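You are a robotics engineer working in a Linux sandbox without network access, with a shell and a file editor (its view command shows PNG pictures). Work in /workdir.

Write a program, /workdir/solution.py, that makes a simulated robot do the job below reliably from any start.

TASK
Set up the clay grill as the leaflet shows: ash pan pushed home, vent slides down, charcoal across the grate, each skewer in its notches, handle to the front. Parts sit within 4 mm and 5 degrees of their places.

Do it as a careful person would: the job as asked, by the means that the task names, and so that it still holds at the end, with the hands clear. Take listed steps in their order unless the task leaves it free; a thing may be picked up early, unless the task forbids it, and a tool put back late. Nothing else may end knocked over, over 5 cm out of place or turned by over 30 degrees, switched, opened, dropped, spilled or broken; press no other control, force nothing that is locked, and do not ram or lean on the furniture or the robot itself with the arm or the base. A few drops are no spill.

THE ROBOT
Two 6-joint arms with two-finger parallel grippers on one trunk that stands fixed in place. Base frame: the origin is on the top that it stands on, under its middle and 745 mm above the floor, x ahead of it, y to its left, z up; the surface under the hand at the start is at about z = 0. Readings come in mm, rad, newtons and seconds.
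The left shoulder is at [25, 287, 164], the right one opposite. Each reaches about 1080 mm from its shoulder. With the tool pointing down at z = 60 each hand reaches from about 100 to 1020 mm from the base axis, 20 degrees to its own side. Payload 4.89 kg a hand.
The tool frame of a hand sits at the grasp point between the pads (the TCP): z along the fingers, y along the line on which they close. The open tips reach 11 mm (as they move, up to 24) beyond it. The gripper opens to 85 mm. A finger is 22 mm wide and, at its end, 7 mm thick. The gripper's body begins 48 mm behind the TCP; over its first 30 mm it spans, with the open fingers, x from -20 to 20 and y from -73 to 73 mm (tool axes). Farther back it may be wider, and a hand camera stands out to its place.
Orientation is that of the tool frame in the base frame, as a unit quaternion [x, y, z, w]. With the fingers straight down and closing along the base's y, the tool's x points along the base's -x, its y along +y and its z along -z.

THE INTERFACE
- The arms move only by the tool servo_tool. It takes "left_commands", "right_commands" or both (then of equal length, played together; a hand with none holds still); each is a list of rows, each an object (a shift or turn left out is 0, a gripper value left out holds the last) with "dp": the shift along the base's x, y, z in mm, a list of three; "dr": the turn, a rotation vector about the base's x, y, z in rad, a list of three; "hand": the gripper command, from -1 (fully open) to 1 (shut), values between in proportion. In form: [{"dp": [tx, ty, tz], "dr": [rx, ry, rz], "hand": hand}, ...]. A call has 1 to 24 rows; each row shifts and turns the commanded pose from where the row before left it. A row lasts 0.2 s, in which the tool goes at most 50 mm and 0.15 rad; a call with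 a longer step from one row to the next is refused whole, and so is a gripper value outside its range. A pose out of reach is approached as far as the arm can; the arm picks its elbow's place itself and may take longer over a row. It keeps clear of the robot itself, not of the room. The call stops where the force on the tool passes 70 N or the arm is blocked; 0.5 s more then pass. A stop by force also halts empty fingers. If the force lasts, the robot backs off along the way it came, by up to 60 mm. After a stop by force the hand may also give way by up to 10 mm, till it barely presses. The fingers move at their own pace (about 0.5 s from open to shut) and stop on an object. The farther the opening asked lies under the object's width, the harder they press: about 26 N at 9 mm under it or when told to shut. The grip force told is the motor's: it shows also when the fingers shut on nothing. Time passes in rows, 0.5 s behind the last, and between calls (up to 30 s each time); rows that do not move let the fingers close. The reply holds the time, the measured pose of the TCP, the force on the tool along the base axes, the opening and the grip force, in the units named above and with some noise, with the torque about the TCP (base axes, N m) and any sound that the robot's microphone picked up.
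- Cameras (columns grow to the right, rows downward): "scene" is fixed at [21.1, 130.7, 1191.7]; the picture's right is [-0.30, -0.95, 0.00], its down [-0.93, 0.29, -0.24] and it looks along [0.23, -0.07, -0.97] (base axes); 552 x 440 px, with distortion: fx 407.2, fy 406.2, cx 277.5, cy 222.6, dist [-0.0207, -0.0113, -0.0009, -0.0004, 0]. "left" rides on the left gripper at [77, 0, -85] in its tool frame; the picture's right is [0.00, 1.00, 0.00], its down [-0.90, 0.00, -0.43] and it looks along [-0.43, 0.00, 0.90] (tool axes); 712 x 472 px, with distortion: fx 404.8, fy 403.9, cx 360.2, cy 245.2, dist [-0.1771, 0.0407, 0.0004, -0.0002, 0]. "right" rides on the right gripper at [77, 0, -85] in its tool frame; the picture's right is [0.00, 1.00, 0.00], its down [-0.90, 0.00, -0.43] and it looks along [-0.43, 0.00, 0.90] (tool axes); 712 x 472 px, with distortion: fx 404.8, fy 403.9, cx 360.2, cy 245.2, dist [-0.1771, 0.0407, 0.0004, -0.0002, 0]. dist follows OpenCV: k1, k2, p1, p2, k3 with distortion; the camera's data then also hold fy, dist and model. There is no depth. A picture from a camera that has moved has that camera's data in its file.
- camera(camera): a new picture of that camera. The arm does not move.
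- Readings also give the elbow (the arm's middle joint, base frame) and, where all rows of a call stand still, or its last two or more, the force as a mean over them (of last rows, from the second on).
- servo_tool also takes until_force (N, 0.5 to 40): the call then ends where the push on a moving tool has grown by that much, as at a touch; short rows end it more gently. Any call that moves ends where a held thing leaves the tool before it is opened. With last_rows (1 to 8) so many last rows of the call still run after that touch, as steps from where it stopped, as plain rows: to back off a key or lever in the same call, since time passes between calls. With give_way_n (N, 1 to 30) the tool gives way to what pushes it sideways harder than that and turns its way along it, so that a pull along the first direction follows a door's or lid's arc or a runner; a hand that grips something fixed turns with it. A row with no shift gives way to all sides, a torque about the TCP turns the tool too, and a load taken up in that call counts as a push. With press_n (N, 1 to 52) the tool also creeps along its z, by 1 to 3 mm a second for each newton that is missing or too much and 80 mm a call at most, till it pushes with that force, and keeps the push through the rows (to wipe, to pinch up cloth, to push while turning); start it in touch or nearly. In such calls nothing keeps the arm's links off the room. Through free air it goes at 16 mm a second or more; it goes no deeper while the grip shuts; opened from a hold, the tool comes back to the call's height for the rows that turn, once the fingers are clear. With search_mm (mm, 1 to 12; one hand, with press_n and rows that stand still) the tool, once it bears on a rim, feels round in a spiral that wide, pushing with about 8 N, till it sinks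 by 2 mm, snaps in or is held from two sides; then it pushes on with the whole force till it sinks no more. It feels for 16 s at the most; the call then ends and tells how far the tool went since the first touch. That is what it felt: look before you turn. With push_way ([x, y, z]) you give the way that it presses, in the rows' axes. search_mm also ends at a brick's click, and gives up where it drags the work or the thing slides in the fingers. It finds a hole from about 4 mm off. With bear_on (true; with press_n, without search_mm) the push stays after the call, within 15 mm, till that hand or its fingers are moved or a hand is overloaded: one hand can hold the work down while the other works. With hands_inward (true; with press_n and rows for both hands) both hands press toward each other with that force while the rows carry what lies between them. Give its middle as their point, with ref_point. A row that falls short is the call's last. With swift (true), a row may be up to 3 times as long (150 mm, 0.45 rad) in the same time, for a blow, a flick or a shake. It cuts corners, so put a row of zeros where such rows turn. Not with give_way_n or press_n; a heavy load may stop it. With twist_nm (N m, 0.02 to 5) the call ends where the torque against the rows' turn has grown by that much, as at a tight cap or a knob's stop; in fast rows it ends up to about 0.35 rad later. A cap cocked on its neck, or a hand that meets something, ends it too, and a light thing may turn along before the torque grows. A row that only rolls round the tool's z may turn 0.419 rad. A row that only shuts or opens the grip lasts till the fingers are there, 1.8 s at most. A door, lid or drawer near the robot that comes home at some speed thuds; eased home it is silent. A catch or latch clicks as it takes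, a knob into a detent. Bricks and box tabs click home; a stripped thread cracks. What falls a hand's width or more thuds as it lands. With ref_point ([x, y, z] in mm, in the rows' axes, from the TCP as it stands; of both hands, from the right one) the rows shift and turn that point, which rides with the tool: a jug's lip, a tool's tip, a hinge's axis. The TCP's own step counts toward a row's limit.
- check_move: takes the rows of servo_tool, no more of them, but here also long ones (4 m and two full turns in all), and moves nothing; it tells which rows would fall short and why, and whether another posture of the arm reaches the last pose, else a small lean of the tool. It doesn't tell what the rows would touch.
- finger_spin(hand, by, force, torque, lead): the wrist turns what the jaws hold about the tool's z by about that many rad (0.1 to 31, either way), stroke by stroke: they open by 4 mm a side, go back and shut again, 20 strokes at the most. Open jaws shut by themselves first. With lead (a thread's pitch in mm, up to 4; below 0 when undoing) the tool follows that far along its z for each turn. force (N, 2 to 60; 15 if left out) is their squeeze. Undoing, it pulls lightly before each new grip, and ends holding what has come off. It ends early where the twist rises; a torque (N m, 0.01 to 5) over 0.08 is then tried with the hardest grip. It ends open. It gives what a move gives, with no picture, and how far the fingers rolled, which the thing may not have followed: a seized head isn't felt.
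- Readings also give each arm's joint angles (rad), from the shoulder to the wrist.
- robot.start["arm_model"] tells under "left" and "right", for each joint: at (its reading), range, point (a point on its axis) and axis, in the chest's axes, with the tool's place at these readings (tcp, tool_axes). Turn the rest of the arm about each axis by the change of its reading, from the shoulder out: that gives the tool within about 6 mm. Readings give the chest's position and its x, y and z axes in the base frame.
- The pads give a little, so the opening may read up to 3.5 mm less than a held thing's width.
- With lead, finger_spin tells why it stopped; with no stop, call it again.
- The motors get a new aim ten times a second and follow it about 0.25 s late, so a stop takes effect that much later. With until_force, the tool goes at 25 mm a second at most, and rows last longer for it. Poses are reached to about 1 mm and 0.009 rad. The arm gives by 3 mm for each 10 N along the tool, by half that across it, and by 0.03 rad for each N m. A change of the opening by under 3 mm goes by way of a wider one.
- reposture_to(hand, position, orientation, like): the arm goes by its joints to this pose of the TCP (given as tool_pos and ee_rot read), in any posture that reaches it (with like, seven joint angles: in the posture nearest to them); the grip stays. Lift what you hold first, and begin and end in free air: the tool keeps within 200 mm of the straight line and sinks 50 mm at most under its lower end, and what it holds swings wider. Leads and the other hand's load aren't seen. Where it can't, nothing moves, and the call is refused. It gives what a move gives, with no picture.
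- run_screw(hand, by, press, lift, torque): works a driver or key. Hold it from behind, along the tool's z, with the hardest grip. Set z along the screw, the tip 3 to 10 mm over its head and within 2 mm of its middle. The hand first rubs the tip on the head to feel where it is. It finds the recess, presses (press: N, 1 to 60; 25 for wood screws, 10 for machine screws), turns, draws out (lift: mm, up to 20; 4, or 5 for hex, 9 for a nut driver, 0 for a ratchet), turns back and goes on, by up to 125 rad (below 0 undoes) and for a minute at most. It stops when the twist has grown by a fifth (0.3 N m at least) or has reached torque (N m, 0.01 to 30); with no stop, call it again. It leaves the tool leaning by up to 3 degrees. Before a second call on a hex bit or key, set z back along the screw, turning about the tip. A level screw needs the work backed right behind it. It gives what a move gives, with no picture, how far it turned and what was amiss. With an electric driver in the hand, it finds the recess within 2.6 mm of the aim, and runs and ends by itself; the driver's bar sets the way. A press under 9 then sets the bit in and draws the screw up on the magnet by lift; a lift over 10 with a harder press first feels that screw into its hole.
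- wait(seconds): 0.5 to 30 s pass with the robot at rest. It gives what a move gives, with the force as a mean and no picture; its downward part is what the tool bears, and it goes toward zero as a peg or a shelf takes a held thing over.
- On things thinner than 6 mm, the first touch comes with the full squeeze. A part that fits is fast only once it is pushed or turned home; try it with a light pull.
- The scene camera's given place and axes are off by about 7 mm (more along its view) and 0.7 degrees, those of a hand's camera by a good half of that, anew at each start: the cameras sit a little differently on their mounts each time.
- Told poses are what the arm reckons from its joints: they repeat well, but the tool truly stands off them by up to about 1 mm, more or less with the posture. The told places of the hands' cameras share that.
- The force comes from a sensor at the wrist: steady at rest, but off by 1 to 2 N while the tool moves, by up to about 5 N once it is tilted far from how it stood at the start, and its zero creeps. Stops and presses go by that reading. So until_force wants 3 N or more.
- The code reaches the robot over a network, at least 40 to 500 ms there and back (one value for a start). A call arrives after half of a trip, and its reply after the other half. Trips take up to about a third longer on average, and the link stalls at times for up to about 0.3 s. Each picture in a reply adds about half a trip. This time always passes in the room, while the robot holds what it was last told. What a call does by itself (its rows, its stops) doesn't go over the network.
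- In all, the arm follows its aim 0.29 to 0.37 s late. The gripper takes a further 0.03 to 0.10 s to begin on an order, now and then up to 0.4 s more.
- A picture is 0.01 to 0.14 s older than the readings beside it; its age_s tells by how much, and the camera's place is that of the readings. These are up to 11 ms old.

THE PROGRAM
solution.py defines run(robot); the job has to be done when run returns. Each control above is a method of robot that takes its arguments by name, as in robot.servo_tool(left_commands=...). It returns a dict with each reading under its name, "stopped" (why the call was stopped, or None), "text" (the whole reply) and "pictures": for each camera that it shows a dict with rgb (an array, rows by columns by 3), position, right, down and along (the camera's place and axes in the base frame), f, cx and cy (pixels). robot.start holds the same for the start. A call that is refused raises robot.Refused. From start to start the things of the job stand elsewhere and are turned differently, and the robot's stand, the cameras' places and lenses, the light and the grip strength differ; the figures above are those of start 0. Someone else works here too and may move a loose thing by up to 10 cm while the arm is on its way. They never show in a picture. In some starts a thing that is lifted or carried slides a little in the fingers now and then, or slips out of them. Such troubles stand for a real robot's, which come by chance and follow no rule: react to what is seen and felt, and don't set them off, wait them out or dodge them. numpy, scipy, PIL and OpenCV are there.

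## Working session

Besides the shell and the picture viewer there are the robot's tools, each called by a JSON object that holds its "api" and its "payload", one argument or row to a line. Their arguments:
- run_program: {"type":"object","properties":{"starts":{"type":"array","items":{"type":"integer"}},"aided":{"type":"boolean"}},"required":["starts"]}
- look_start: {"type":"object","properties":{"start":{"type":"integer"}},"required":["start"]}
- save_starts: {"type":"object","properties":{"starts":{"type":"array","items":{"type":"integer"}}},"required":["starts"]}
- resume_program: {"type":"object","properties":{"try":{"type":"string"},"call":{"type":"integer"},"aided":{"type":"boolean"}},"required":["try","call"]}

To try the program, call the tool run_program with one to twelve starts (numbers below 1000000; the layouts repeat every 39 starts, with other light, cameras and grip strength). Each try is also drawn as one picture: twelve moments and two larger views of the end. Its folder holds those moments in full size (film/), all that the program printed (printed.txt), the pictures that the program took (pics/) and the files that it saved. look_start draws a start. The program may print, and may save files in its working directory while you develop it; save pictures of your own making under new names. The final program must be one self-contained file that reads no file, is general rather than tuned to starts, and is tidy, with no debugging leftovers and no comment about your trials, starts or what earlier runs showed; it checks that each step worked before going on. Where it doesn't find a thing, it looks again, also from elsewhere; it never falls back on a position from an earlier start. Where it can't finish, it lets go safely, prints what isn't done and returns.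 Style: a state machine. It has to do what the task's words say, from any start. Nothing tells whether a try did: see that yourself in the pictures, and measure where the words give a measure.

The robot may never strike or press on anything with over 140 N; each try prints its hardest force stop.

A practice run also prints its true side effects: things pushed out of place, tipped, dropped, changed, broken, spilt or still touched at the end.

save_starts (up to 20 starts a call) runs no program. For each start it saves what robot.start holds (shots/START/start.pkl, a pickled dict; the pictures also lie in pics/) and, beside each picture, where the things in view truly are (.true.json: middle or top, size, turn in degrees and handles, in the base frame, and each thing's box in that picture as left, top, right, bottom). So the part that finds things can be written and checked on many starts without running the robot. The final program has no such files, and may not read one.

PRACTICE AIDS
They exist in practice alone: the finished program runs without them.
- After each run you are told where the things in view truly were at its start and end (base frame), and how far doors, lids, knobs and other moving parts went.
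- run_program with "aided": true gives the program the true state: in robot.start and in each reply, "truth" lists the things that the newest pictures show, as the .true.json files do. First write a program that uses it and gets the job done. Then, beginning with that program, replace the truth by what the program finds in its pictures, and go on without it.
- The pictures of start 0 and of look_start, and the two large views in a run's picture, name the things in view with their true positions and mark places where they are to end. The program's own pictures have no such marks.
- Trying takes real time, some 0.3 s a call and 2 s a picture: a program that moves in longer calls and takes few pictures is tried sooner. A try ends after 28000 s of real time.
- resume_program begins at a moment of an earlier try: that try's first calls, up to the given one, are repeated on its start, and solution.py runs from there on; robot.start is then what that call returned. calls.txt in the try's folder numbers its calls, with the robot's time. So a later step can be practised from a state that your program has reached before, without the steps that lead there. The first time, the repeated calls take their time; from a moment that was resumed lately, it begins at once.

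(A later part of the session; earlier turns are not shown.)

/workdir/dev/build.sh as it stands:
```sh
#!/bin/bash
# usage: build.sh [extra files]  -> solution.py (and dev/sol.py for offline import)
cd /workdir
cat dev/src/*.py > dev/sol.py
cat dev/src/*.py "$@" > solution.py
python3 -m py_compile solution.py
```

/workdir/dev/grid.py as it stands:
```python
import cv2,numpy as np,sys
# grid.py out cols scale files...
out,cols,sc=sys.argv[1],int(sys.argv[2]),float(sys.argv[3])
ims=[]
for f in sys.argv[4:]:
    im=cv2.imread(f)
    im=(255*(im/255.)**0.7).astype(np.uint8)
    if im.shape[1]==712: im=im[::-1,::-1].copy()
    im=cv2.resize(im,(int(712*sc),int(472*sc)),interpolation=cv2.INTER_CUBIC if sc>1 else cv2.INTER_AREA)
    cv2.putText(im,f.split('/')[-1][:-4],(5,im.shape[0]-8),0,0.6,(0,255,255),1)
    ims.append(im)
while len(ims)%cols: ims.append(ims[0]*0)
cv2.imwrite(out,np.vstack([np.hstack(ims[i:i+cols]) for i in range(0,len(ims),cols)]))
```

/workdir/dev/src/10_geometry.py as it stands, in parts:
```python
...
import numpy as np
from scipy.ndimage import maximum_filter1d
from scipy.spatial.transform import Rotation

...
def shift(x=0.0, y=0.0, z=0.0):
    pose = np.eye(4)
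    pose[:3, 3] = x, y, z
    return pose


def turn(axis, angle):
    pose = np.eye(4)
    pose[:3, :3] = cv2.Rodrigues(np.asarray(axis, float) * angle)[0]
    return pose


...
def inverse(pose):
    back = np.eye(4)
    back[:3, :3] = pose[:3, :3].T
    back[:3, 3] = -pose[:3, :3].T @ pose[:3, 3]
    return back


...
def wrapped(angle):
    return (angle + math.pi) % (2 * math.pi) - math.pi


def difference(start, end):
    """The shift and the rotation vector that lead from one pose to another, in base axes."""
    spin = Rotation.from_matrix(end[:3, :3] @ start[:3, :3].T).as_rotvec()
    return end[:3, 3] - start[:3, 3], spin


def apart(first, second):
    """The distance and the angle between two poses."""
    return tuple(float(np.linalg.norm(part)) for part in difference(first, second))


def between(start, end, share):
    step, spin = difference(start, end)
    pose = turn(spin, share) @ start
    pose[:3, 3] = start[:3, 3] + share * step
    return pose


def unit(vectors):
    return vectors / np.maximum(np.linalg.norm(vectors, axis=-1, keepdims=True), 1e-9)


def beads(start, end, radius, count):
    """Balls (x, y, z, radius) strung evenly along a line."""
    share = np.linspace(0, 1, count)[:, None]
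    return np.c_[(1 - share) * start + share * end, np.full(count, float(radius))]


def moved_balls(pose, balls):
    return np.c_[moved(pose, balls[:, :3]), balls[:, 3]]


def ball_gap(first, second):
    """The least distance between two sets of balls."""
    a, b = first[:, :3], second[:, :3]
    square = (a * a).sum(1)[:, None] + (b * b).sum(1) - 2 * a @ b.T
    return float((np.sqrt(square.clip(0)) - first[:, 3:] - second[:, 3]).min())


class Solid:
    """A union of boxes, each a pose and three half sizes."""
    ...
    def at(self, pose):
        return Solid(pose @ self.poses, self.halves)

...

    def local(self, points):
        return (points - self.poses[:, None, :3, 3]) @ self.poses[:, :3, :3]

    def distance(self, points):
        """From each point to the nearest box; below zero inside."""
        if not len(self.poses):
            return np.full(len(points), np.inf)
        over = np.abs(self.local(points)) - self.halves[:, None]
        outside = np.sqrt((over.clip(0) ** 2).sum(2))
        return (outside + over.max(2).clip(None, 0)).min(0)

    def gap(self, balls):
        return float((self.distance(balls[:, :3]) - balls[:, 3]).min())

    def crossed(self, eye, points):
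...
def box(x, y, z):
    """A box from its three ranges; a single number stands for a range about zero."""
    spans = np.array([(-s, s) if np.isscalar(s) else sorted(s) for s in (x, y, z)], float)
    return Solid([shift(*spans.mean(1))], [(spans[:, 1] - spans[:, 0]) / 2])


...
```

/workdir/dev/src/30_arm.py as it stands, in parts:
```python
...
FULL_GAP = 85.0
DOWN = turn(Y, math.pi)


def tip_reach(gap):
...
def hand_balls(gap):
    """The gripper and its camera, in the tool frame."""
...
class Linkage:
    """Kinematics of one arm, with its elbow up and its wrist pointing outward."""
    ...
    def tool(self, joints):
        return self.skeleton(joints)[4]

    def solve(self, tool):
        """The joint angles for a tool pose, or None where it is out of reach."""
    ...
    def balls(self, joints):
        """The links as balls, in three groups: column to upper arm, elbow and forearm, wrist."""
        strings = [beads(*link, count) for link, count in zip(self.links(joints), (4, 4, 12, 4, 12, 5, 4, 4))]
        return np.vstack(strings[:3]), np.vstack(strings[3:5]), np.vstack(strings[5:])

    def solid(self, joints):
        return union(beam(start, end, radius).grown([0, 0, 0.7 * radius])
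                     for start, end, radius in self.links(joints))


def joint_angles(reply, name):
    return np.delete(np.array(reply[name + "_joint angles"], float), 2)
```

View /workdir/dev/a.png

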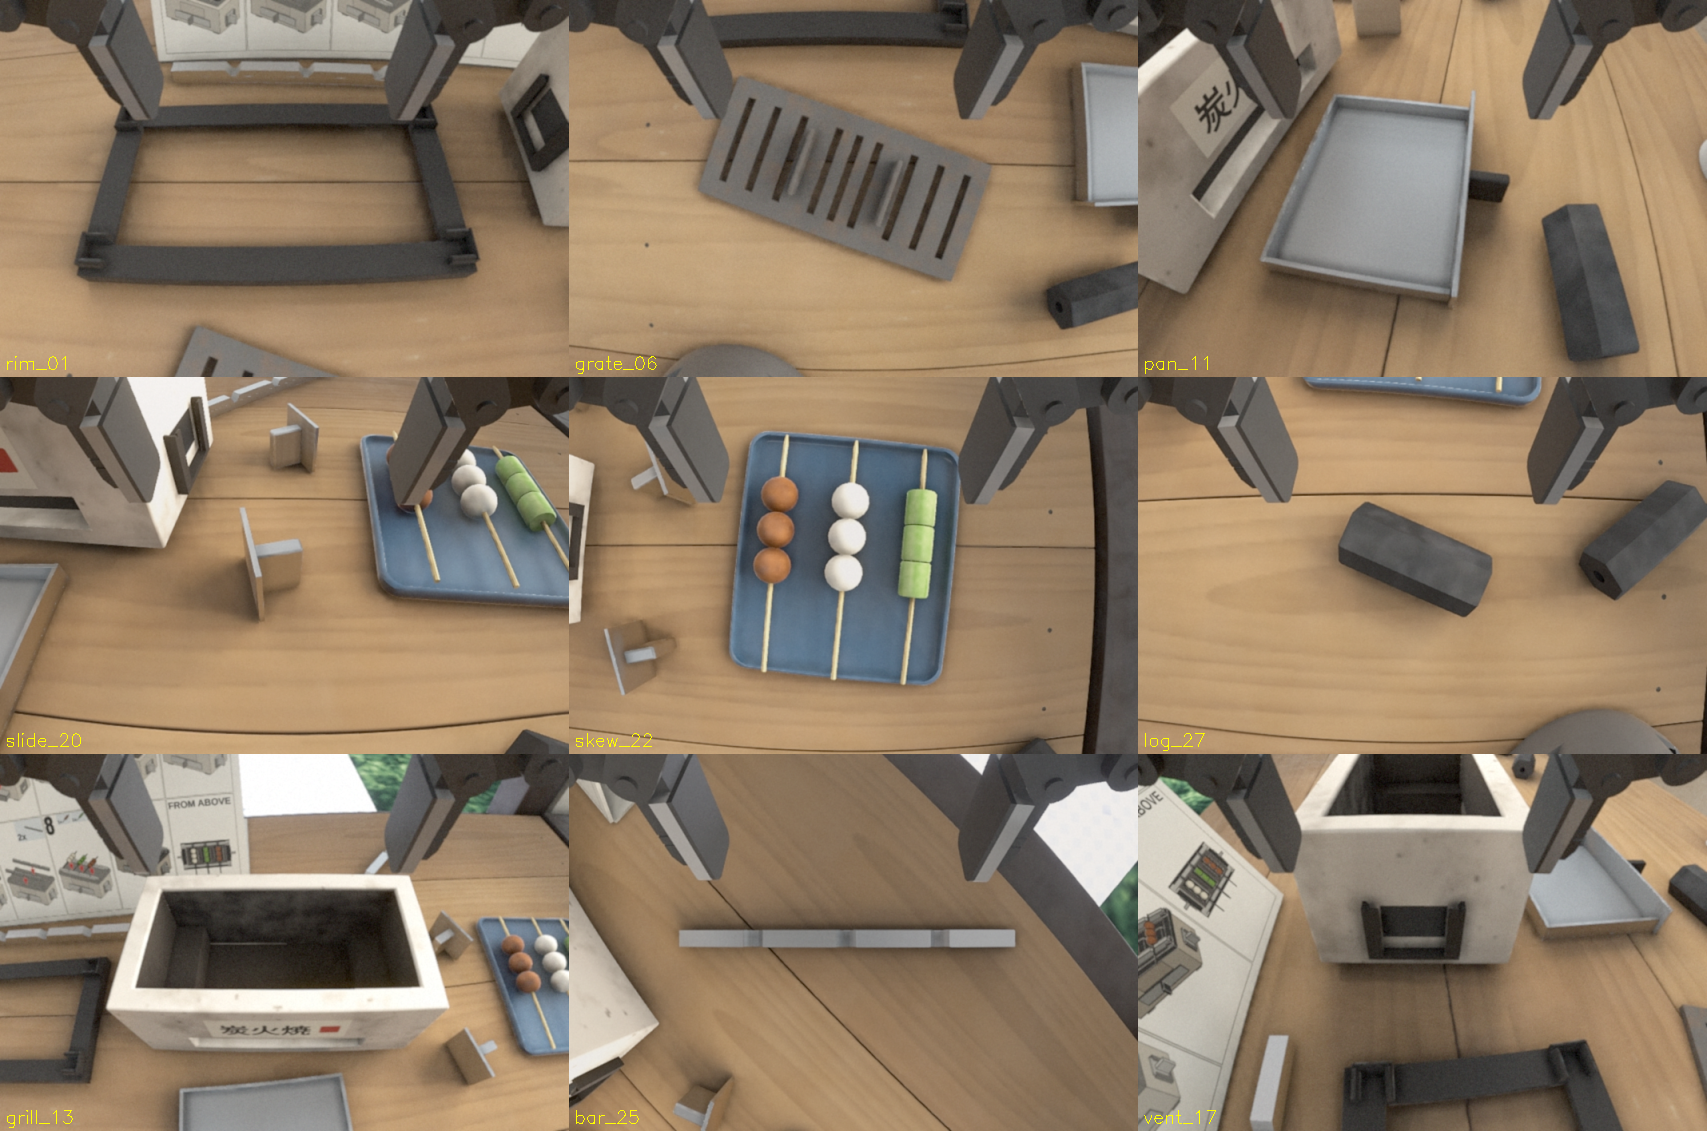

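View /workdir/dev/b.png

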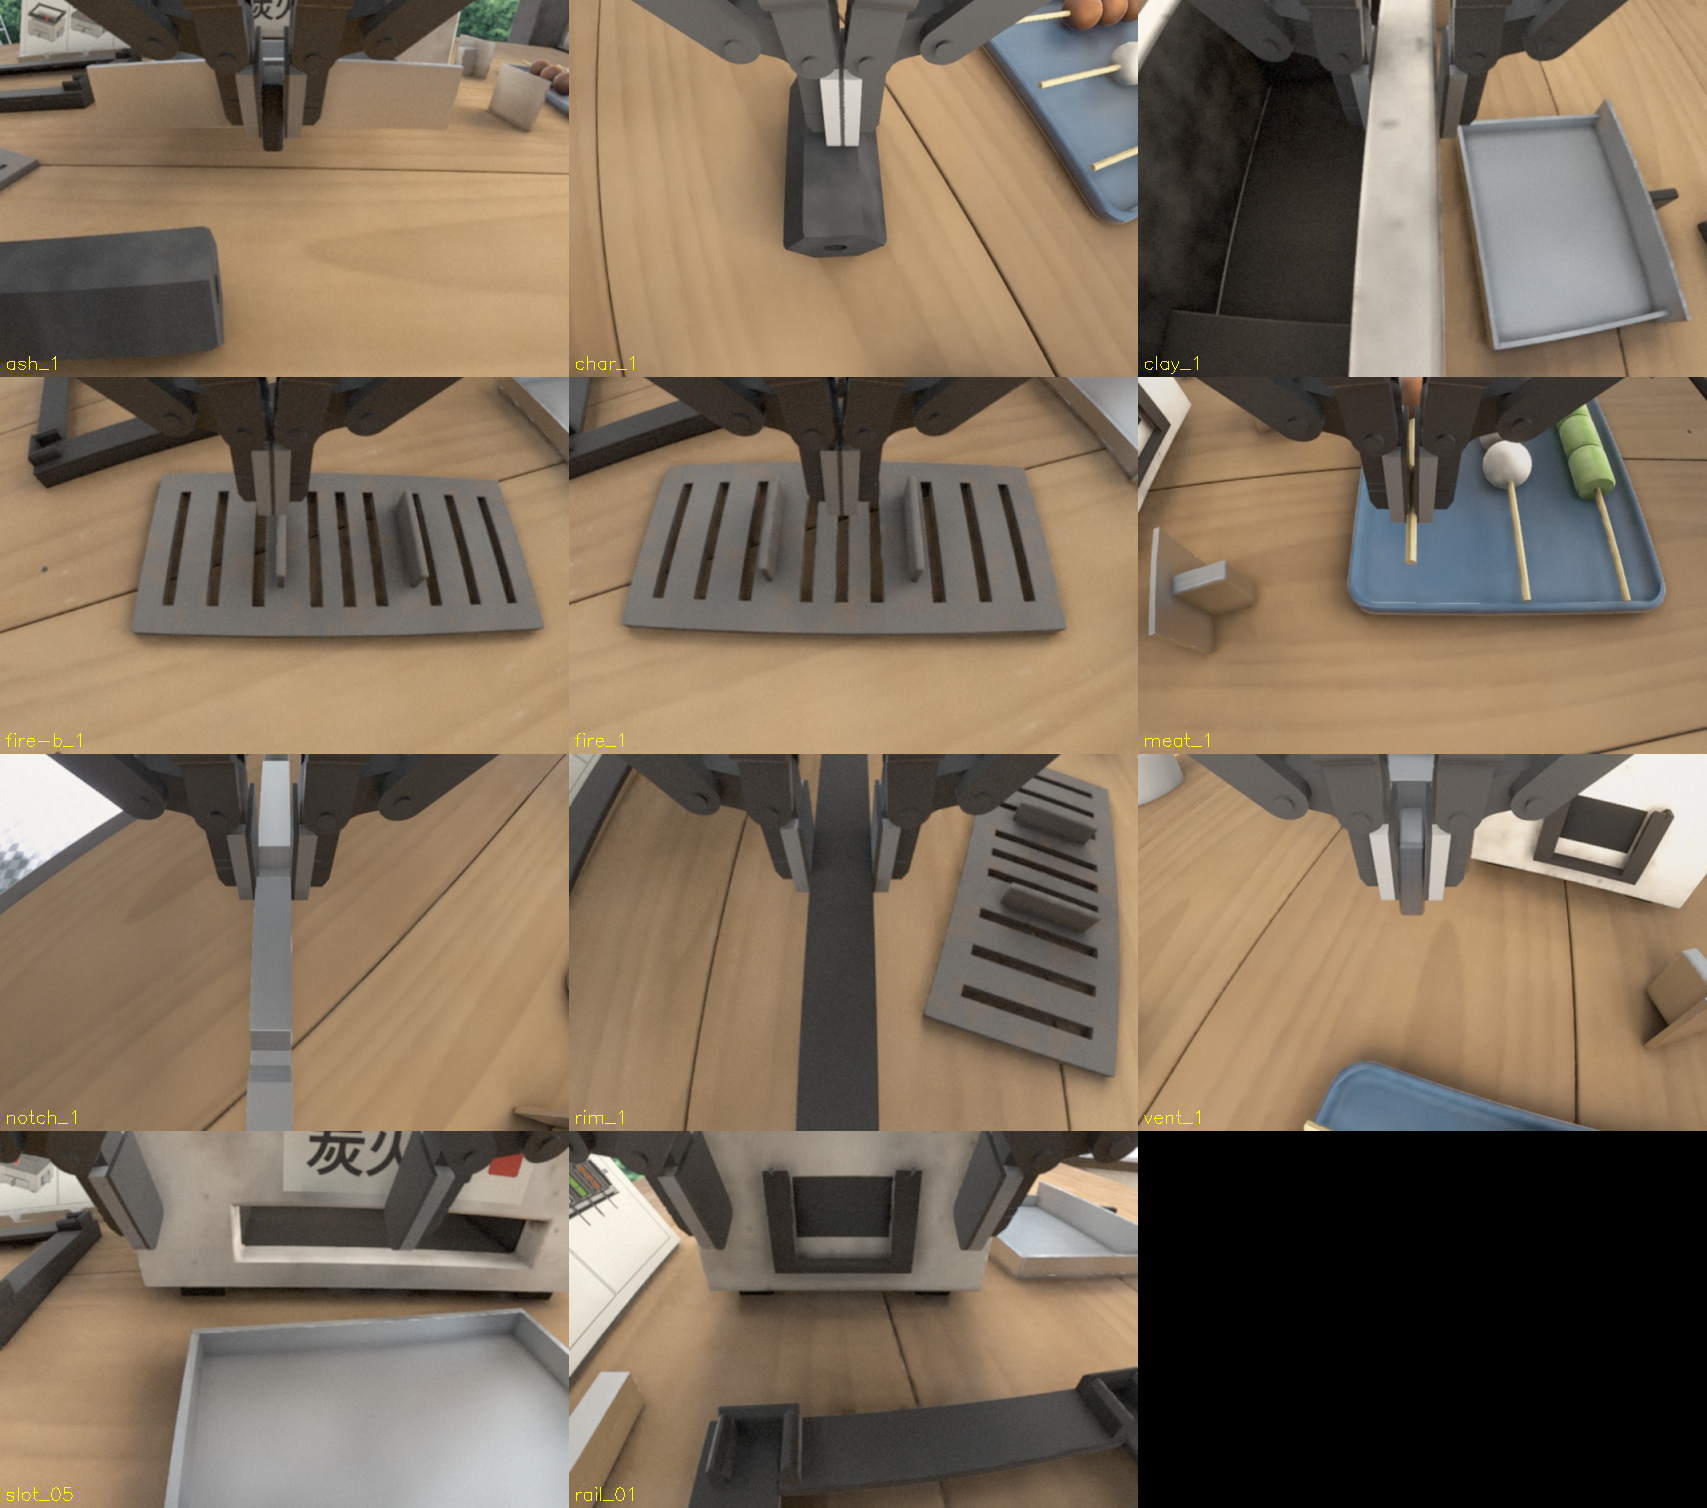

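```bash
cd /workdir; python3 - <<'E'
import pickle,numpy as np
np.set_printoptions(precision=2,suppress=True,linewidth=200)
for s in range(0,39,3):
    st=pickle.load(open(f'shots/{s}/start.pkl','rb'))
    p=st['pictures']
    print(s,st['left_tool_pos'],st['right_tool_pos'],st['left_ee_rot'],p['scene']['position'],p['left']['f'],p['left']['cx'])
print({k:(v if k!='rgb' else v.shape) for k,v in p['left'].items()})
print([k for k in st])
print(pickle.load(open('dev/par5.pkl','rb')).__repr__()[:100])
par=pickle.load(open('dev/par5.pkl','rb'));print({k:round(float(v),1) for k,v in par.items() if '_' not in k})
E
grep -v "^{" runs/007_start1/printed.txt | cut -c1-220 | head -30; cat dev/e4.py | head -70
```

```text
0 [539.0, 155.6, 307.9] [492.9, -267.6, 337.3] [0.001, 1.0, 0.0, -0.001] [  21.1  130.7 1191.7] 404.8 360.2
3 [472.9, -44.4, 387.3] [402.1, -474.7, 307.6] [-0.001, 1.0, 0.0, -0.001] [-191.7  924.6 1423.3] 404.8 360.2
6 [560.6, -16.2, 348.5] [531.2, -493.0, 305.9] [-0.001, 1.0, 0.0, 0.0] [ -69.3  -10.4 1146.8] 404.8 360.2
9 [559.5, 36.7, 352.6] [560.6, -474.4, 303.9] [0.0, 1.0, 0.0, 0.0] [ 147.6  -30.9 1128. ] 404.8 360.2
12 [543.5, 139.2, 337.9] [479.5, -291.5, 379.5] [0.0, 1.0, 0.0, 0.0] [-114.3  -86.7 1163.2] 404.8 360.2
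15 [516.6, 219.0, 386.7] [592.8, -299.1, 356.1] [0.0, 1.0, 0.0, 0.0] [  52.6   20.4 1126.7] 404.8 360.2
18 [606.2, 263.6, 299.2] [502.9, -248.5, 363.7] [0.0, 1.0, 0.0, 0.0] [ -499.5 -1049.9  1377.4] 404.8 360.2
21 [558.5, 245.2, 311.4] [576.9, -329.3, 352.6] [0.0, 1.0, -0.003, -0.001] [-124.   778.7 1297.8] 404.8 360.2
24 [531.8, 178.1, 319.4] [488.8, -275.9, 328.5] [0.0, 1.0, 0.0, 0.001] [129.5 899.9 728.2] 404.8 360.2
27 [516.6, 218.0, 382.3] [570.2, -265.0, 330.3] [0.001, 1.0, 0.0, -0.001] [173.6 831.4 757.4] 404.8 360.2
30 [474.3, -15.9, 386.1] [426.2, -364.8, 386.4] [0.0, 1.0, 0.0, 0.0] [188.1 706.  756.9] 404.8 360.2
33 [566.7, 232.7, 315.3] [515.2, -223.1, 347.9] [-0.001, 1.0, 0.0, -0.001] [ 115.6   42.9 1143. ] 404.8 360.2
36 [465.2, 93.1, 363.8] [584.2, -357.6, 307.8] [0.0, 1.0, 0.0, 0.0] [-161.9 1040.1  846.7] 404.8 360.2
{'position': array([387. ,  92.6, 447.8]), 'right': array([0., 1., 0.]), 'down': array([ 0.9 , -0.  ,  0.43]), 'along': array([ 0.43,  0.  , -0.9 ]), 'f': 404.8, 'cx': 360.2, 'cy': 245.2, 'fy': 403.9, 'dist': array([-0.18,  0.04,  0.  , -0.  ,  0.  ]), 'model': 'radial', 'age_s': 0.094, 'rgb': (472, 712, 3)}
['stopped', 'text', 'time', 'left_tool_pos', 'left_ee_rot', 'left_wrist_force', 'left_ft_torque', 'left_finger_gap', 'left_grasp_force', 'left_joint angles', 'left_elbow', 'right_tool_pos', 'right_ee_rot', 'right_wrist_force', 'right_ft_torque', 'right_finger_gap', 'right_grasp_force', 'right_joint angles', 'right_elbow', 'chest position', 'chest axes', 'pictures', 'arm_model']
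{'gx': np.float64(467.05774994367675), 'gy': np.float64(39.4354872880903), 'gt': np.float64(-94.7257
{'gx': 467.1, 'gy': 39.4, 'gt': -94.7, 'gL': 124.5, 'gW': 67.4, 'gl': 105.0, 'gw': 48.3, 'fx': 272.2, 'fy': 330.9, 'ft': -109.1, 'fL': 105.1, 'fW': 48.0, 'fh': 6.0, 's1': 15.9, 's2': 44.1, 's3': 66.1, 's4': 88.0, 'sw': 2.6, 'sl': 33.5, 'r0': 35.0, 'r1': 38.5, 'rl': 24.4, 'b1x': 565.5, 'b1y': 340.9, 'b1t': -91.5, 'b2x': 672.4, 'b2y': -141.4, 'b2t': 136.4, 'bL': 123.4, 'bW': 6.6, 'bn': 66.0, 'bw': 6.7, 'bh': 16.0, 'px': 300.6, 'py': 62.0, 'pt': -88.7, 'pw': 75.6, 'py1': 71.5, 'ph': 16.1, 'pth': 2.0, 'pW': 80.0, 'pH': 30.2, 'py0': -46.1, 'pyf': -46.1, 'kw': 3.6, 'kh': 26.8, 'v1x': 371.6, 'v1y': -149.6, 'v1t': -76.3, 'v2x': 505.0, 'v2y': -157.8, 'v2t': 115.6, 'vw': 25.1, 'vx1': -11.3, 'vh': 43.9, 'vx2': 15.1, 'tw': 5.0, 'th': 33.2, 'mx': 448.7, 'my': 366.9, 'mt': 90.6, 'mL': 128.8, 'mW': 71.1, 'ml': 107.0, 'mw': 49.5, 'mh': 15.3, 'mb': 1.0, 'leftx': -3.1, 'lefty': -1.6, 'leftz': 1.9, 'lefta': 1.2, 'leftb': 0.3, 'leftc': -1.3, 'rightx': -2.6, 'righty': 0.8, 'rightz': 6.4, 'righta': -1.2, 'rightb': -0.6, 'rightc': -2.2, 'leftdz': 0.5, 'rightdz': 0.2}
left to [400 300 250] err [ 0.5 -0.5 -0.3] [-0.004 -0.002  0.   ] t 1.8 F [-0.1, -0.3, 0.6] pics []
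## [399.6, 300.0, 240.3] [0.0, 1.0, 0.0, 0.0]
## [399.8, 300.0, 229.5] [0.0, 1.0, 0.0, 0.0]
## [399.8, 300.2, 219.8] [0.0, 1.0, 0.0, 0.0]
## [399.7, 300.0, 210.0] [0.0, 1.0, 0.0, 0.0]
## [399.8, 299.9, 200.2] [0.0, 1.0, 0.0, 0.0]
## [400.2, 299.8, 189.7] [0.0, 1.0, 0.0, 0.0]
left to [400.2 299.8 200. ] err [-0.5  0.2  0.1] [0. 0. 0.] t 8.7 F [-0.2, 0.0, -0.2] pics []
left to [272.2 330.9 200. ] err [ 0.7 -0.8 -0.6] [-0.001 -0.006  0.004] t 10.1 F [0.4, -0.4, 0.2] pics []
left to [272.2 330.9  66.4] err [-0.5  0.9  1.1] [-0.001  0.006 -0.006] t 11.5 F [0.5, -0.1, 0.6] pics []
left to [272.2 330.9  21.4] err [-0.4  1.  27.2] [-0.001  0.004 -0.006] t 13.1 F [0.0, 0.0, 0.0] pics []
## fire gap 0.0 20.5 [0.1, -0.2, 0.2]
left to [272.2 330.9  61.4] err [ 0.1 -0.9 -0.1] [ 0.008 -0.003  0.006] t 17.6 F [0.0, -0.3, 0.0] pics []
## fire dF [ 0.   0.4 -0.6] dT [-0.03  0.   -0.04] 0.0 [0.16, -0.06, -0.13]
## [{'name': 'fire grate', 'centre': [272.0, 331.0, 11.0], 'size': [210.0, 96.0, 22.0], 'yaw': -109.0, 'tilt': 0, 'foot_top_z': [0.0, 22.0]}]
left to [272.2 330.9  21.4] err [ 0.2 -1.  26.1] [ 0.008 -0.003  0.006] t 21.1 F [-0.3, -0.4, 0.3] pics []
## [-0.3, -0.4, 0.3]
left to [272.2 330.9  66.4] err [-0.1  0.6  0.2] [ 0.002 -0.    -0.004] t 24.1 F [0.0, 0.0, -0.2] pics []
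left to [272.1 331.5 200. ] err [ 0.3 -0.1 -0.1] [ 0.002 -0.002 -0.   ] t 25.5 F [-0.2, -0.6, -0.2] pics []
left to [284.2 365.6 200. ] err [-0.6  0.   0. ] [-0.008  0.003  0.004] t 27.2 F [-0.2, -0.5, 0.5] pics []
left to [284.2 365.6  77.1] err [0.1 0.6 0.1] [ 0.003  0.004 -0.004] t 28.6 F [0.4, -0.5, 0.7] pics []
left to [284.2 365.6  32.1] err [ 0.6 -0.2 17.1] [ 0.003  0.004 -0.004] t 30.5 F [0.1, -0.3, 0.4] pics []
## fire-b gap 0.0 19.6 [0.1, -0.7, 0.6]
left to [284.2 365.6  72.1] err [-1.1 -0.1 -0.1] [ 0.001 -0.004  0.002] t 34.8 F [-0.3, 0.0, 0.5] pics []
## fire-b dF [-0.7  0.6 -0.5] dT [-0.1  -0.05 -0.04] 0.0 [-0.33, -0.21, 0.01]
## [{'name': 'fire grate', 'centre': [272.0, 331.0, 11.0], 'size': [210.0, 96.0, 22.0], 'yaw': -109.0, 'tilt': 0, 'foot_top_z': [0.0, 22.0]}]
left to [284.2 365.6  32.1] err [ 0.3 -0.5 15.1] [ 0.005  0.005 -0.   ] t 38.5 F [-0.1, -0.7, 0.5] pics []
## [-0.1, -0.7, 0.5]
left to [284.2 365.6  77.1] err [-0.4  0.  -0.3] [ 0.003 -0.005  0.002] t 41.1 F [0.2, -0.8, 0.1] pics []
left to [283.8 365.6 200. ] err [0.5 0.3 0.3] [0. 0. 0.] t 42.5 F [-0.1, 0.0, -0.1] pics []
def run(robot):
    b=Bot(robot)
    tip=lambda g:24.2-57.15+math.sqrt(57.15**2-((g-10)/2)**2)
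    def test(h,name,c,yaw,loc,gyaw,tilt,width,opening,lift=40,squeeze=1):
        G=Rz(math.radians(yaw));R=G@Rz(math.radians(gyaw))@Rot.from_rotvec([0,-math.radians(tilt),0]).as_matrix()@DOWN
        p=np.array([*c,0.])+G@np.array(loc,float)-R[:,2]*tip(width)
        p0,_=b.pose(h);b.move(h,[p0[0],p0[1],200]);b.move(h,[p[0],p[1],200],R,hand=1-opening/42.5)
        b.move(h,p+[0,0,45],R);b.move(h,p,R,until_force=8)
        a=robot.wait(seconds=0.5)
        r=b.servo(h,[{'hand':squeeze},{},{}]);print('##',name,'gap',r[h+'_finger_gap'],r[h+'_grasp_force'],r[h+'_wrist_force'])
        b.snap(h,name+'_0')
        b.move(h,p+[0,0,lift],R,v=10)
        r=robot.wait(seconds=1.5)
        print('##',name,'dF',np.round(np.array(r[h+'_wrist_force'])-a[h+'_wrist_force'],2),'dT',np.round(np.array(r[h+'_ft_torque'])-a[h+'_ft_torque'],3),r[h+'_finger_gap'],r.get(h+'_mean force'))
        b.last=r;r=b.snap(h,name+'_1');print('##',[t for t in r['truth'] if t['name'].startswith(name.split('-')[0])])
        r=b.move(h,p,R,v=10);print('##',r[h+'_wrist_force'])
        b.servo(h,[{'hand':1-opening/42.5},{},{}]);b.move(h,p+[0,0,45],R)
    b.move('left',[400,300,250])
    for i in range(6):
        r=b.servo('left',[{'dp':[0,0,-10.]}]);print('##',r['left_tool_pos'],r['left_ee_rot'])
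    test('left','fire',(272.2,330.9),-109.1,(0,0,8),90,0,77,85)
    test('left','fire-b',(272.2,330.9),-109.1,(-36.7,0,8),90,0,4,25)
    test('left','ash',(300.6,62),-88.7,(0,-55,8),90,30,8,30)
    b.move('left',[300,200,200])
    r=b.snap('left','x');r=b.snap('scene','y');t=[t for t in r['truth'] if t['name']=='rim frame'][0]
    test('left','rim',t['centre'][:2],t['yaw'],(0,60.5,2),180,0,22,45)
    test('left','clay',(467.1,39.4),-94.7,(0,-58.5,115-40),0,0,18,45,lift=25)
    b.move('left',[400,60,220]);b.move('left',[400,400,300],DOWN)
    test('right','meat',(449,-251),-95,(0,-60,10),90,0,4,22)
    test('right','vent',(371.6,-149.6),-76.3,(6,0,12),180,15,10,30)
    test('right','notch',(672.4,-141.4),136.4,(0,0,4),180,0,12,35)
    test('right','char',(242,-293),156,(0,0,12),-90,0,41,60)
```

```bash
cd /workdir; python3 - <<'E'
import re
p='dev/src/10_geometry.py';s=open(p).read()
s=s.replace('''    def local(self, points):
        return (points - self.poses[:, None, :3, 3]) @ self.poses[:, :3, :3]

    def distance(self, points):
        """From each point to the nearest box; below zero inside."""
        if not len(self.poses):
            return np.full(len(points), np.inf)
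        over = np.abs(self.local(points)) - self.halves[:, None]
        outside = np.sqrt((over.clip(0) ** 2).sum(2))
        return (outside + over.max(2).clip(None, 0)).min(0)

    def gap(self, balls):
        return float((self.distance(balls[:, :3]) - balls[:, 3]).min())
''','''    def distances(self, points):
        """From each box to each point; below zero inside."""
        local = (points - self.poses[:, None, :3, 3]) @ self.poses[:, :3, :3]
        over = np.abs(local) - self.halves[:, None]
        return np.sqrt((over.clip(0) ** 2).sum(2)) + over.max(2).clip(None, 0)

    def distance(self, points):
        return self.distances(points).min(0, initial=np.inf)

    def gap(self, balls, enough=40.0):
        """The least distance to a set of balls, as far as it is under what is enough."""
        low, high = (balls[:, :3] - balls[:, 3:]).min(0), (balls[:, :3] + balls[:, 3:]).max(0)
        extent = (np.abs(self.poses[:, :3, :3]) @ self.halves[:, :, None])[:, :, 0] + enough
        near = ((self.poses[:, :3, 3] + extent > low) & (self.poses[:, :3, 3] - extent < high)).all(1)
        gaps = Solid(self.poses[near], self.halves[near]).distance(balls[:, :3]) - balls[:, 3]
        return float(gaps.min(initial=enough))
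''')
open(p,'w').write(s)
p='dev/src/30_arm.py';s=open(p).read()
s=s.replace('''        """The links as balls, in three groups: column to upper arm, elbow and forearm, wrist."""
        strings = [beads(*link, count) for link, count in zip(self.links(joints), (4, 4, 12, 4, 12, 5, 4, 4))]
        return np.vstack(strings[:3]), np.vstack(strings[3:5]), np.vstack(strings[5:])
''','''        """The links as balls, in groups: column and shoulder, upper arm, forearm, wrist."""
        ends = np.array([[*start, radius, *end, radius] for start, end, radius in self.links(joints)])
        return np.split(LINK_BEADS @ ends.reshape(-1, 4), (8, 22, 38))
''')
s=s.replace('''DOWN = turn(Y, math.pi)
''','''DOWN = turn(Y, math.pi)
LINK_BEADS = block_diag(*(np.linspace((1, 0), (0, 1), count) for count in (4, 4, 14, 4, 12, 5, 4, 4)))
''')
open(p,'w').write(s)
p='dev/src/10_geometry.py';s=open(p).read()
s=s.replace("from scipy.ndimage import maximum_filter1d\n","from scipy.linalg import block_diag\nfrom scipy.ndimage import maximum_filter1d\n")
open(p,'w').write(s)
E
cat > dev/src/40_hand.py <<'E'


# ------------------------------------------------------------------------------ moving a hand

class Setback(Exception):
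    """A step has not gone as planned; the job may still go on."""


class Hand:
    """One arm with its gripper and its camera."""

    def __init__(self, robot, name):
        self.robot, self.name = robot, name
        self.arm = Linkage(robot.start, name)
        self.mount = Placed(None, CAMERA_MOUNT)
        self.load = None
        self.read(robot.start)
        self.aim = self.pose

    def read(self, reply):
        self.pose = shift(*reply[self.name + "_tool_pos"])
        self.pose[:3, :3] = Rotation.from_quat(reply[self.name + "_ee_rot"]).as_matrix()
        self.joints = joint_angles(reply, self.name)
        self.gap = reply[self.name + "_finger_gap"]
        self.force = np.array(reply[self.name + "_wrist_force"])

    def send(self, rows, **options):
        reply = self.robot.servo_tool(**{self.name + "_commands": rows}, **options)
        self.read(reply)
        return reply["stopped"]

    def follow(self, path, step=40.0, spin=0.12, **options):
        """Goes through the poses. Returns why it stopped short of the last, or None."""
        poses = [self.aim]
        for goal in path:
            start = poses[-1]
            distance, angle = apart(start, goal)
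            count = max(1, math.ceil(distance / step), math.ceil(angle / spin))
            poses += [between(start, goal, (i + 1) / count) for i in range(count)]
        for first in range(0, len(poses) - 1, 24):
            part = poses[first:first + 25]
            steps = [difference(*pair) for pair in zip(part, part[1:])]
            stop = self.send([{"dp": dp.tolist(), "dr": dr.tolist()} for dp, dr in steps], **options)
            distance, angle = apart(self.pose, part[-1])
            if stop or distance > 6 or angle > 0.06:
                self.aim = self.pose
                return stop or "the arm fell short"
            self.aim = part[-1]
        return None

    def move(self, path, **options):
        """Goes through the poses, where nothing should be in the way."""
        stop = self.follow(path, **options)
        if stop:
            raise Setback(f"the {self.name} hand stopped on its way: {stop}")

    def set_gap(self, gap):
        self.send([{"hand": float(np.clip(1 - 2 * gap / FULL_GAP, -1, 1))}])

    def balls(self, joints):
        return np.vstack(self.arm.balls(joints) + [moved_balls(self.arm.tool(joints), hand_balls(self.gap))])


class Space:
    """What an arm has to keep clear of: the things in the room, the other arm and itself."""

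    def __init__(self, arm, solid, other, gaps, load=None):
        self.arm, self.solid, self.other, self.load = arm, solid, other, load
        self.hand = np.vstack([hand_balls(gap) for gap in gaps])

    def clearance(self, tool, with_load=True):
        """The free room in mm at a tool pose; far below zero where the robot won't go there."""
        joints = self.arm.solve(tool)
        if joints is None:
            return -math.inf
        shoulder, upper, fore, wrist = self.arm.balls(joints)
        hand = moved_balls(tool, self.hand)
        bulk = hand[hand[:, 3] > 5]
        links = np.vstack([upper, fore, wrist])
        own = [ball_gap(bulk, upper) - 38, ball_gap(bulk, shoulder) - 20,
               ball_gap(wrist, np.r_[shoulder, upper]) - 36]
        if self.other is not None:
            own.append(ball_gap(np.r_[links, bulk], self.other) - 45)
        if min(own) < 0:
            return -math.inf
        free = [self.solid.gap(hand), self.solid.gap(links) - 10, 3 * min(own) + 2]
        if with_load and self.load is not None:
            load = moved_balls(tool, self.load)
            body = np.r_[shoulder, upper] if self.other is None else np.r_[shoulder, upper, self.other]
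            free += [self.solid.gap(load), ball_gap(load, body) - 5]
        return min(free)

    def passes(self, path, margin):
        """Whether the arm can follow the poses in one posture, and with that much room."""
        joints = [self.arm.solve(pose) for pose in path]
        if any(angles is None for angles in joints) or np.abs(np.diff(joints, axis=0)).max() > 0.7:
            return False
        order = sorted(range(len(path)), key=lambda i: i % 4)
        return all(self.clearance(path[i]) >= margin for i in order)

    def route(self, start, end, margin=18.0):
        """The lowest clear way between two tool poses, as up to three legs, or None."""
        base = self.arm.base
        tight = [min(self.clearance(pose) - 1, 6) for pose in (start, end)]
        for rise, radius in itertools.product((None, 0, 25, 60, 110, 180, 280), (0, 340, 420)):
            height = -math.inf if rise is None else max(start[2, 3], end[2, 3]) + rise
            ends = [raised(pose, base, height, radius) for pose in (start, end)]
            legs = [straight(start, ends[0]), straight(ends[1], end)]
            if not all(len(leg) == 1 or self.passes(leg, room) for leg, room in zip(legs, tight)):
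                continue
            for middle in swings(base, *ends):
                if self.passes(middle, margin):
                    return [leg[1:] for leg in (legs[0], middle, legs[1]) if len(leg) > 1]
        return None


def raised(pose, base, height, radius):
    """A pose brought up to a height and out to a distance from the arm's column."""
    out = pose[:2, 3] - base[:2]
    out = unit(out) * max(0.0, radius - np.linalg.norm(out))
    return shift(*out, max(0.0, height - pose[2, 3])) @ pose


def straight(start, end, step=20.0):
    count = math.ceil(apart(start, end)[0] / step - 1e-6)
    return [start] + [between(start, end, (i + 1) / count) for i in range(count)]


def twist_of(tool):
    x, y, z, w = Rotation.from_matrix((tool @ DOWN)[:3, :3]).as_quat()
    return wrapped(2 * math.atan2(z, w))


def swings(base, start, end):
    """Ways round the arm's column, with the tool turning either way; a level load stays level."""
    polar = np.array([(math.hypot(*out[:2]), math.atan2(out[1], out[0]), out[2])
                      for out in (start[:3, 3] - base, end[:3, 3] - base)])
    twists = twist_of(start), twist_of(end)
    leans = [turn(Z, -twist) @ pose for twist, pose in zip(twists, (start, end))]
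    reach, heading, height = polar[1] - polar[0]
    length = math.hypot(reach, heading * polar[:, 0].max(), height)
    short = wrapped(twists[1] - twists[0])
    for spin in (short, short - math.copysign(2 * math.pi, short)):
        count = max(1, math.ceil(length / 28), math.ceil((abs(spin) + apart(*leans)[1]) / 0.115))
        path = []
        for share in np.linspace(0, 1, count + 1):
            far, way, high = polar[0] + share * (polar[1] - polar[0])
            pose = turn(Z, twists[0] + share * spin) @ between(*leans, share)
            pose[:3, 3] = base + (far * math.cos(way), far * math.sin(way), high)
            path.append(pose)
        yield path
E
cat > dev/e6.py <<'E'

class Placed:
    def __init__(s,shape,pose): s.shape,s.pose=shape,pose
CAMERA_MOUNT=shift(76.7,0,-84.4)@turn(Y,-math.asin(0.4302))@turn(Z,math.pi/2)
def station(eye,target,heading):
    """camera at eye, looking at target, picture-down toward heading"""
    along=unit(np.array(target,float)-eye);way=np.array([math.cos(heading),math.sin(heading),0])
    right=unit(np.cross(way,along));pose=shift(*eye);pose[:3,:3]=np.c_[right,np.cross(along,right),along]
    return pose@inverse(CAMERA_MOUNT)
def run(robot):
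    import pickle
    H={h:Hand(robot,h) for h in('left','right')};other={'left':'right','right':'left'}
    truth={}
    def note(r):
        for t in r.get('truth') or []: truth[(t['name'],tuple(t['centre']))]=t
    note(robot.start)
    eye=robot.start['pictures']['scene']['position'];print('scene cam',eye)
    room=box((-500,1500),1500,(-50,0))+box((600,900),(-250,560),(0,270))+box(45,45,(0,1200))+box(70,70,70).at(shift(*eye))+box((300,600),(-420,230),(0,116))
    pics=[]
    def go(h,pose):
        sp=Space(H[h].arm,room,H[other[h]].balls(H[other[h]].joints),[85])
        legs=sp.route(H[h].aim,pose)
        if legs is None: print('no route',h,pose[:3,3]);return False
        for leg in legs:
            s=H[h].follow(leg)
            if s: print('stop',s)
        d=difference(H[h].aim,H[h].pose);print(h,np.round(pose[:3,3]),len(legs),np.round(d[0],1),np.round(d[1],3))
        return True
    def snap(h,tag):
        r=robot.camera(camera=h);note(r)
        pics.append(dict(tag=tag,hand=h,pic=r['pictures'][h],tool=H[h].pose,gap=H[h].gap,joints={k:H[k].joints for k in H}))
    def park(h): go(h,H[h].arm.tool([-0.6,-0.3,1.6,1.3,math.pi/2,0]))
    park('right')
    for h,ys in(('left',(60,380)),('right',(-260,-580))):
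        for x,y in((510,ys[0]),(215,ys[0]),(280,ys[1]),(510,ys[1])):
            if go(h,station(np.array([x,y,480.]),(x if x!=280 else 215,y,0),0)): snap(h,'survey')
        g=[t for t in truth.values() if t['name']=='clay grill'][0];c=np.array([*g['centre'][:2],115.])
        for a in(-1.3,0,1.3):
            e=c+[-70*math.cos(a),-70*math.sin(a),210 if a else 170]
            if go(h,station(e,c+[25*math.cos(a),25*math.sin(a),0],a)): snap(h,'cal')
        if h=='left':
            P=H[h].aim
            for i in range(6):
                H[h].follow([turn(Z,0)@shift(0.3*(i+1),0,0)@P@turn(Z,0.003*(i+1))]);d=difference(P,H[h].pose);print('small',np.round(d[0],1),np.round(d[1],3))
        park(h)
    pickle.dump(dict(start={k:v for k,v in robot.start.items()},pics=pics,truth=list(truth.values())),open('survey.pkl','wb'))
E
dev/build.sh dev/e6.py
```

```text
(no output)
```

{"api": "run_program", "payload": {
  "starts": [30],
  "aided": true
}}

```text
start 30: the program ran to its end; ended at 48 s after 29 calls; force stops 0; side effects: none; picture: runs/009_start30/film.png
truly, at the start (base frame, mm): clay grill middle [458.0, -91.0, 58.0], turned -89.0 degrees; ash pan middle [277.0, -57.0, 15.0], turned -91.0 degrees; fire grate middle [152.0, 155.0, 11.0], turned -104.0 degrees; charcoal log middle [257.0, -216.0, 18.0], turned 94.0 degrees; charcoal log middle [266.0, -321.0, 18.0], turned -124.0 degrees; charcoal log middle [243.0, -527.0, 18.0], turned 69.0 degrees; vent slide middle [358.0, -269.0, 22.0], turned -104.0 degrees; vent slide middle [500.0, -275.0, 22.0], turned 90.0 degrees; rim frame middle [327.0, 217.0, 13.0], turned -93.0 degrees; notched bar middle [454.0, 248.0, 8.0], turned -97.0 degrees; notched bar middle [655.0, -353.0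, 8.0], turned -120.0 degrees; dumpling skewer middle [442.0, -431.0, 18.0], turned -109.0 degrees; leek skewer middle [425.0, -481.0, 16.0], turned -109.0 degrees; meatball skewer middle [459.0, -382.0, 18.0], turned -109.0 degrees; square dish middle [443.0, -432.0, 6.0], turned -109.0 degrees; leaflet middle [681.0, 165.0, 133.0], turned -90.0 degrees
truly, at the end (base frame, mm): clay grill middle [458.0, -91.0, 58.0], turned -89.0 degrees; ash pan middle [277.0, -57.0, 15.0], turned -91.0 degrees; fire grate middle [152.0, 155.0, 11.0], turned -104.0 degrees; charcoal log middle [257.0, -216.0, 18.0], turned 94.0 degrees; charcoal log middle [266.0, -321.0, 18.0], turned -124.0 degrees; charcoal log middle [243.0, -527.0, 18.0], turned 69.0 degrees; vent slide middle [358.0, -269.0, 22.0], turned -104.0 degrees; vent slide middle [500.0, -275.0, 22.0], turned 90.0 degrees; rim frame middle [327.0, 217.0, 13.0], turned -93.0 degrees; notched bar middle [454.0, 248.0, 8.0], turned -97.0 degrees; notched bar middle [655.0, -353.0, 8.0], turned -120.0 degrees; dumpling skewer middle [442.0, -431.0, 18.0], turned -109.0 degrees; leek skewer middle [425.0, -481.0, 16.0], turned -109.0 degrees; meatball skewer middle [459.0, -382.0, 18.0], turned -109.0 degrees; leaflet middle [681.0, 165.0, 133.0], turned -90.0 degrees; square dish middle [443.0, -432.0, 6.0], turned -109.0 degrees
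scene cam [188.1 706.  756.9]
right [ 426. -508.  433.] 1 [ 0.1 -0.8  0.4] [ 0.001  0.002 -0.003]
left [543.  60. 371.] 1 [-0.3  0.  -0.1] [-0.002 -0.003  0.   ]
left [248.  60. 371.] 1 [ 0.2  0.8 -0.1] [-0.002 -0.003 -0.002]
left [298. 380. 367.] 1 [0.3 0.7 0.2] [ 0.    -0.002  0.   ]
left [543. 380. 371.] 1 [0.3 0.2 0.6] [-0.001  0.001 -0.004]
left [459. -96. 239.] 2 [1.1 0.8 0.4] [-0.003 -0.    -0.005]
left [470. -91. 206.] 1 [-0.1  0.8  0.1] [ 0.002 -0.001  0.   ]
left [459. -86. 239.] 1 [0.6 1.1 0.6] [ 0.003 -0.     0.003]
small [0.6 1.1 0.6] [ 0.003 -0.    -0.   ]
small [1.5 1.4 0.4] [ 0.003 -0.    -0.009]
small [1.5 1.4 0.5] [ 0.003 -0.    -0.009]
small [1.5 1.4 0.4] [ 0.003 -0.    -0.009]
small [1.5 1.4 0.4] [ 0.003 -0.    -0.017]
small [2.3 1.8 0.5] [ 0.003 -0.    -0.017]
no route left [426.41766135 508.23600852 432.86453907]
right [ 543. -260.  371.] 1 [-0.   0.6  0.2] [-0.004 -0.003 -0.001]
no route right [ 247.93078744 -260.          370.81294381]
right [ 298. -580.  367.] 1 [-0.4 -0.3 -0.2] [0.001 0.003 0.002]
right [ 543. -580.  371.] 1 [-0.3  0.  -1.2] [0.    0.001 0.002]
no route right [459.33933927 -95.82443726 239.09182055]
no route right [470.01049424 -91.         205.7502124 ]
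no route right [459.33933927 -86.17556274 239.09182055]
right [ 426. -508.  433.] 1 [-0.2 -0.3 -0.6] [ 0.006 -0.002  0.001]
```

```bash
cd /workdir; ls runs/009*/ runs/009*/pics | head -40
```

```text
runs/009_start30/:
calls.txt
film
film.png
pics
printed.txt
solution.py
survey.pkl

runs/009_start30/pics:
000_left.json
000_left.png
000_right.json
000_right.png
000_scene.json
000_scene.png
003_left.json
003_left.png
006_left.json
006_left.png
008_left.json
008_left.png
011_left.json
011_left.png
015_left.json
015_left.png
018_left.json
018_left.png
020_left.json
020_left.png
030_right.json
030_right.png
032_right.json
032_right.png
035_right.json
035_right.png
```

View /workdir/runs/009_start30/film.png

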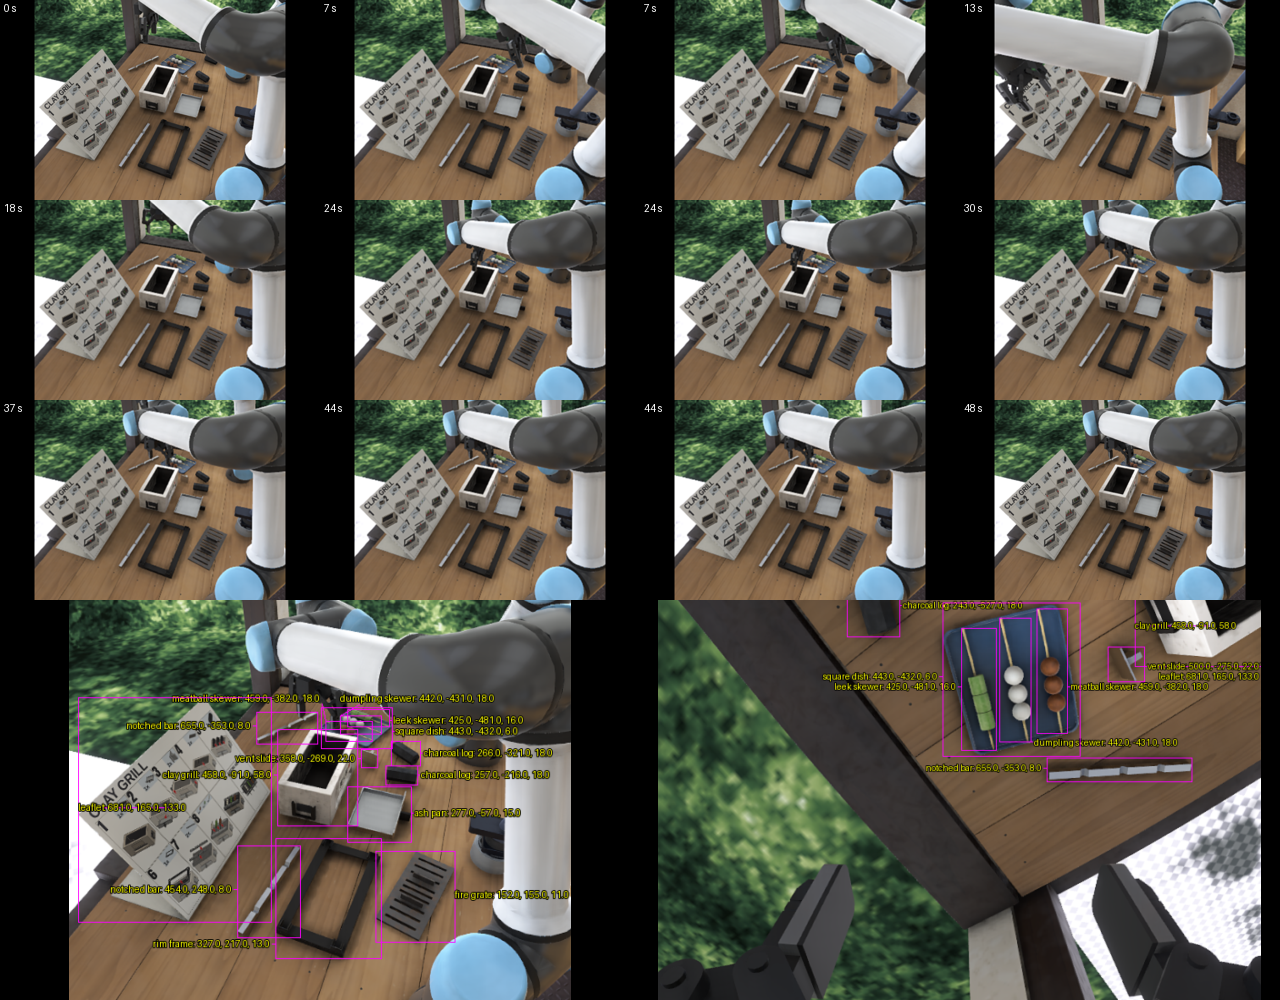

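```bash
cd /workdir; python3 dev/grid.py dev/a.png 3 0.8 runs/009_start30/pics/0{03,06,08,11,15,18,30,32,35}_*.png; python3 - <<'E'
import pickle,numpy as np
for s in range(39):
    st=pickle.load(open(f'shots/{s}/start.pkl','rb'))
    print(s,np.round(st['pictures']['scene']['position']).astype(int).tolist(),end=' | ')
E
```

```text
0 [21, 131, 1192] | 1 [94, 107, 1128] | 2 [138, 525, 1020] | 3 [-192, 925, 1423] | 4 [-42, 844, 720] | 5 [-5, 759, 740] | 6 [-69, -10, 1147] | 7 [14, -4, 1180] | 8 [-26, -30, 1151] | 9 [148, -31, 1128] | 10 [8, 149, 1166] | 11 [112, 61, 1171] | 12 [-114, -87, 1163] | 13 [100, -10, 1134] | 14 [56, -1, 1105] | 15 [53, 20, 1127] | 16 [32, 833, 578] | 17 [67, -230, 1118] | 18 [-500, -1050, 1377] | 19 [-13, -184, 1159] | 20 [101, 824, 710] | 21 [-124, 779, 1298] | 22 [-55, -74, 1121] | 23 [42, 99, 1174] | 24 [130, 900, 728] | 25 [15, -46, 1128] | 26 [43, 85, 1130] | 27 [174, 831, 757] | 28 [12, 12, 1173] | 29 [50, -627, 1213] | 30 [188, 706, 757] | 31 [136, 805, 743] | 32 [-160, 910, 1532] | 33 [116, 43, 1143] | 34 [159, 684, 380] | 35 [-51, -118, 1219] | 36 [-162, 1040, 847] | 37 [33, 759, 744] | 38 [113, 490, 838] | 
```

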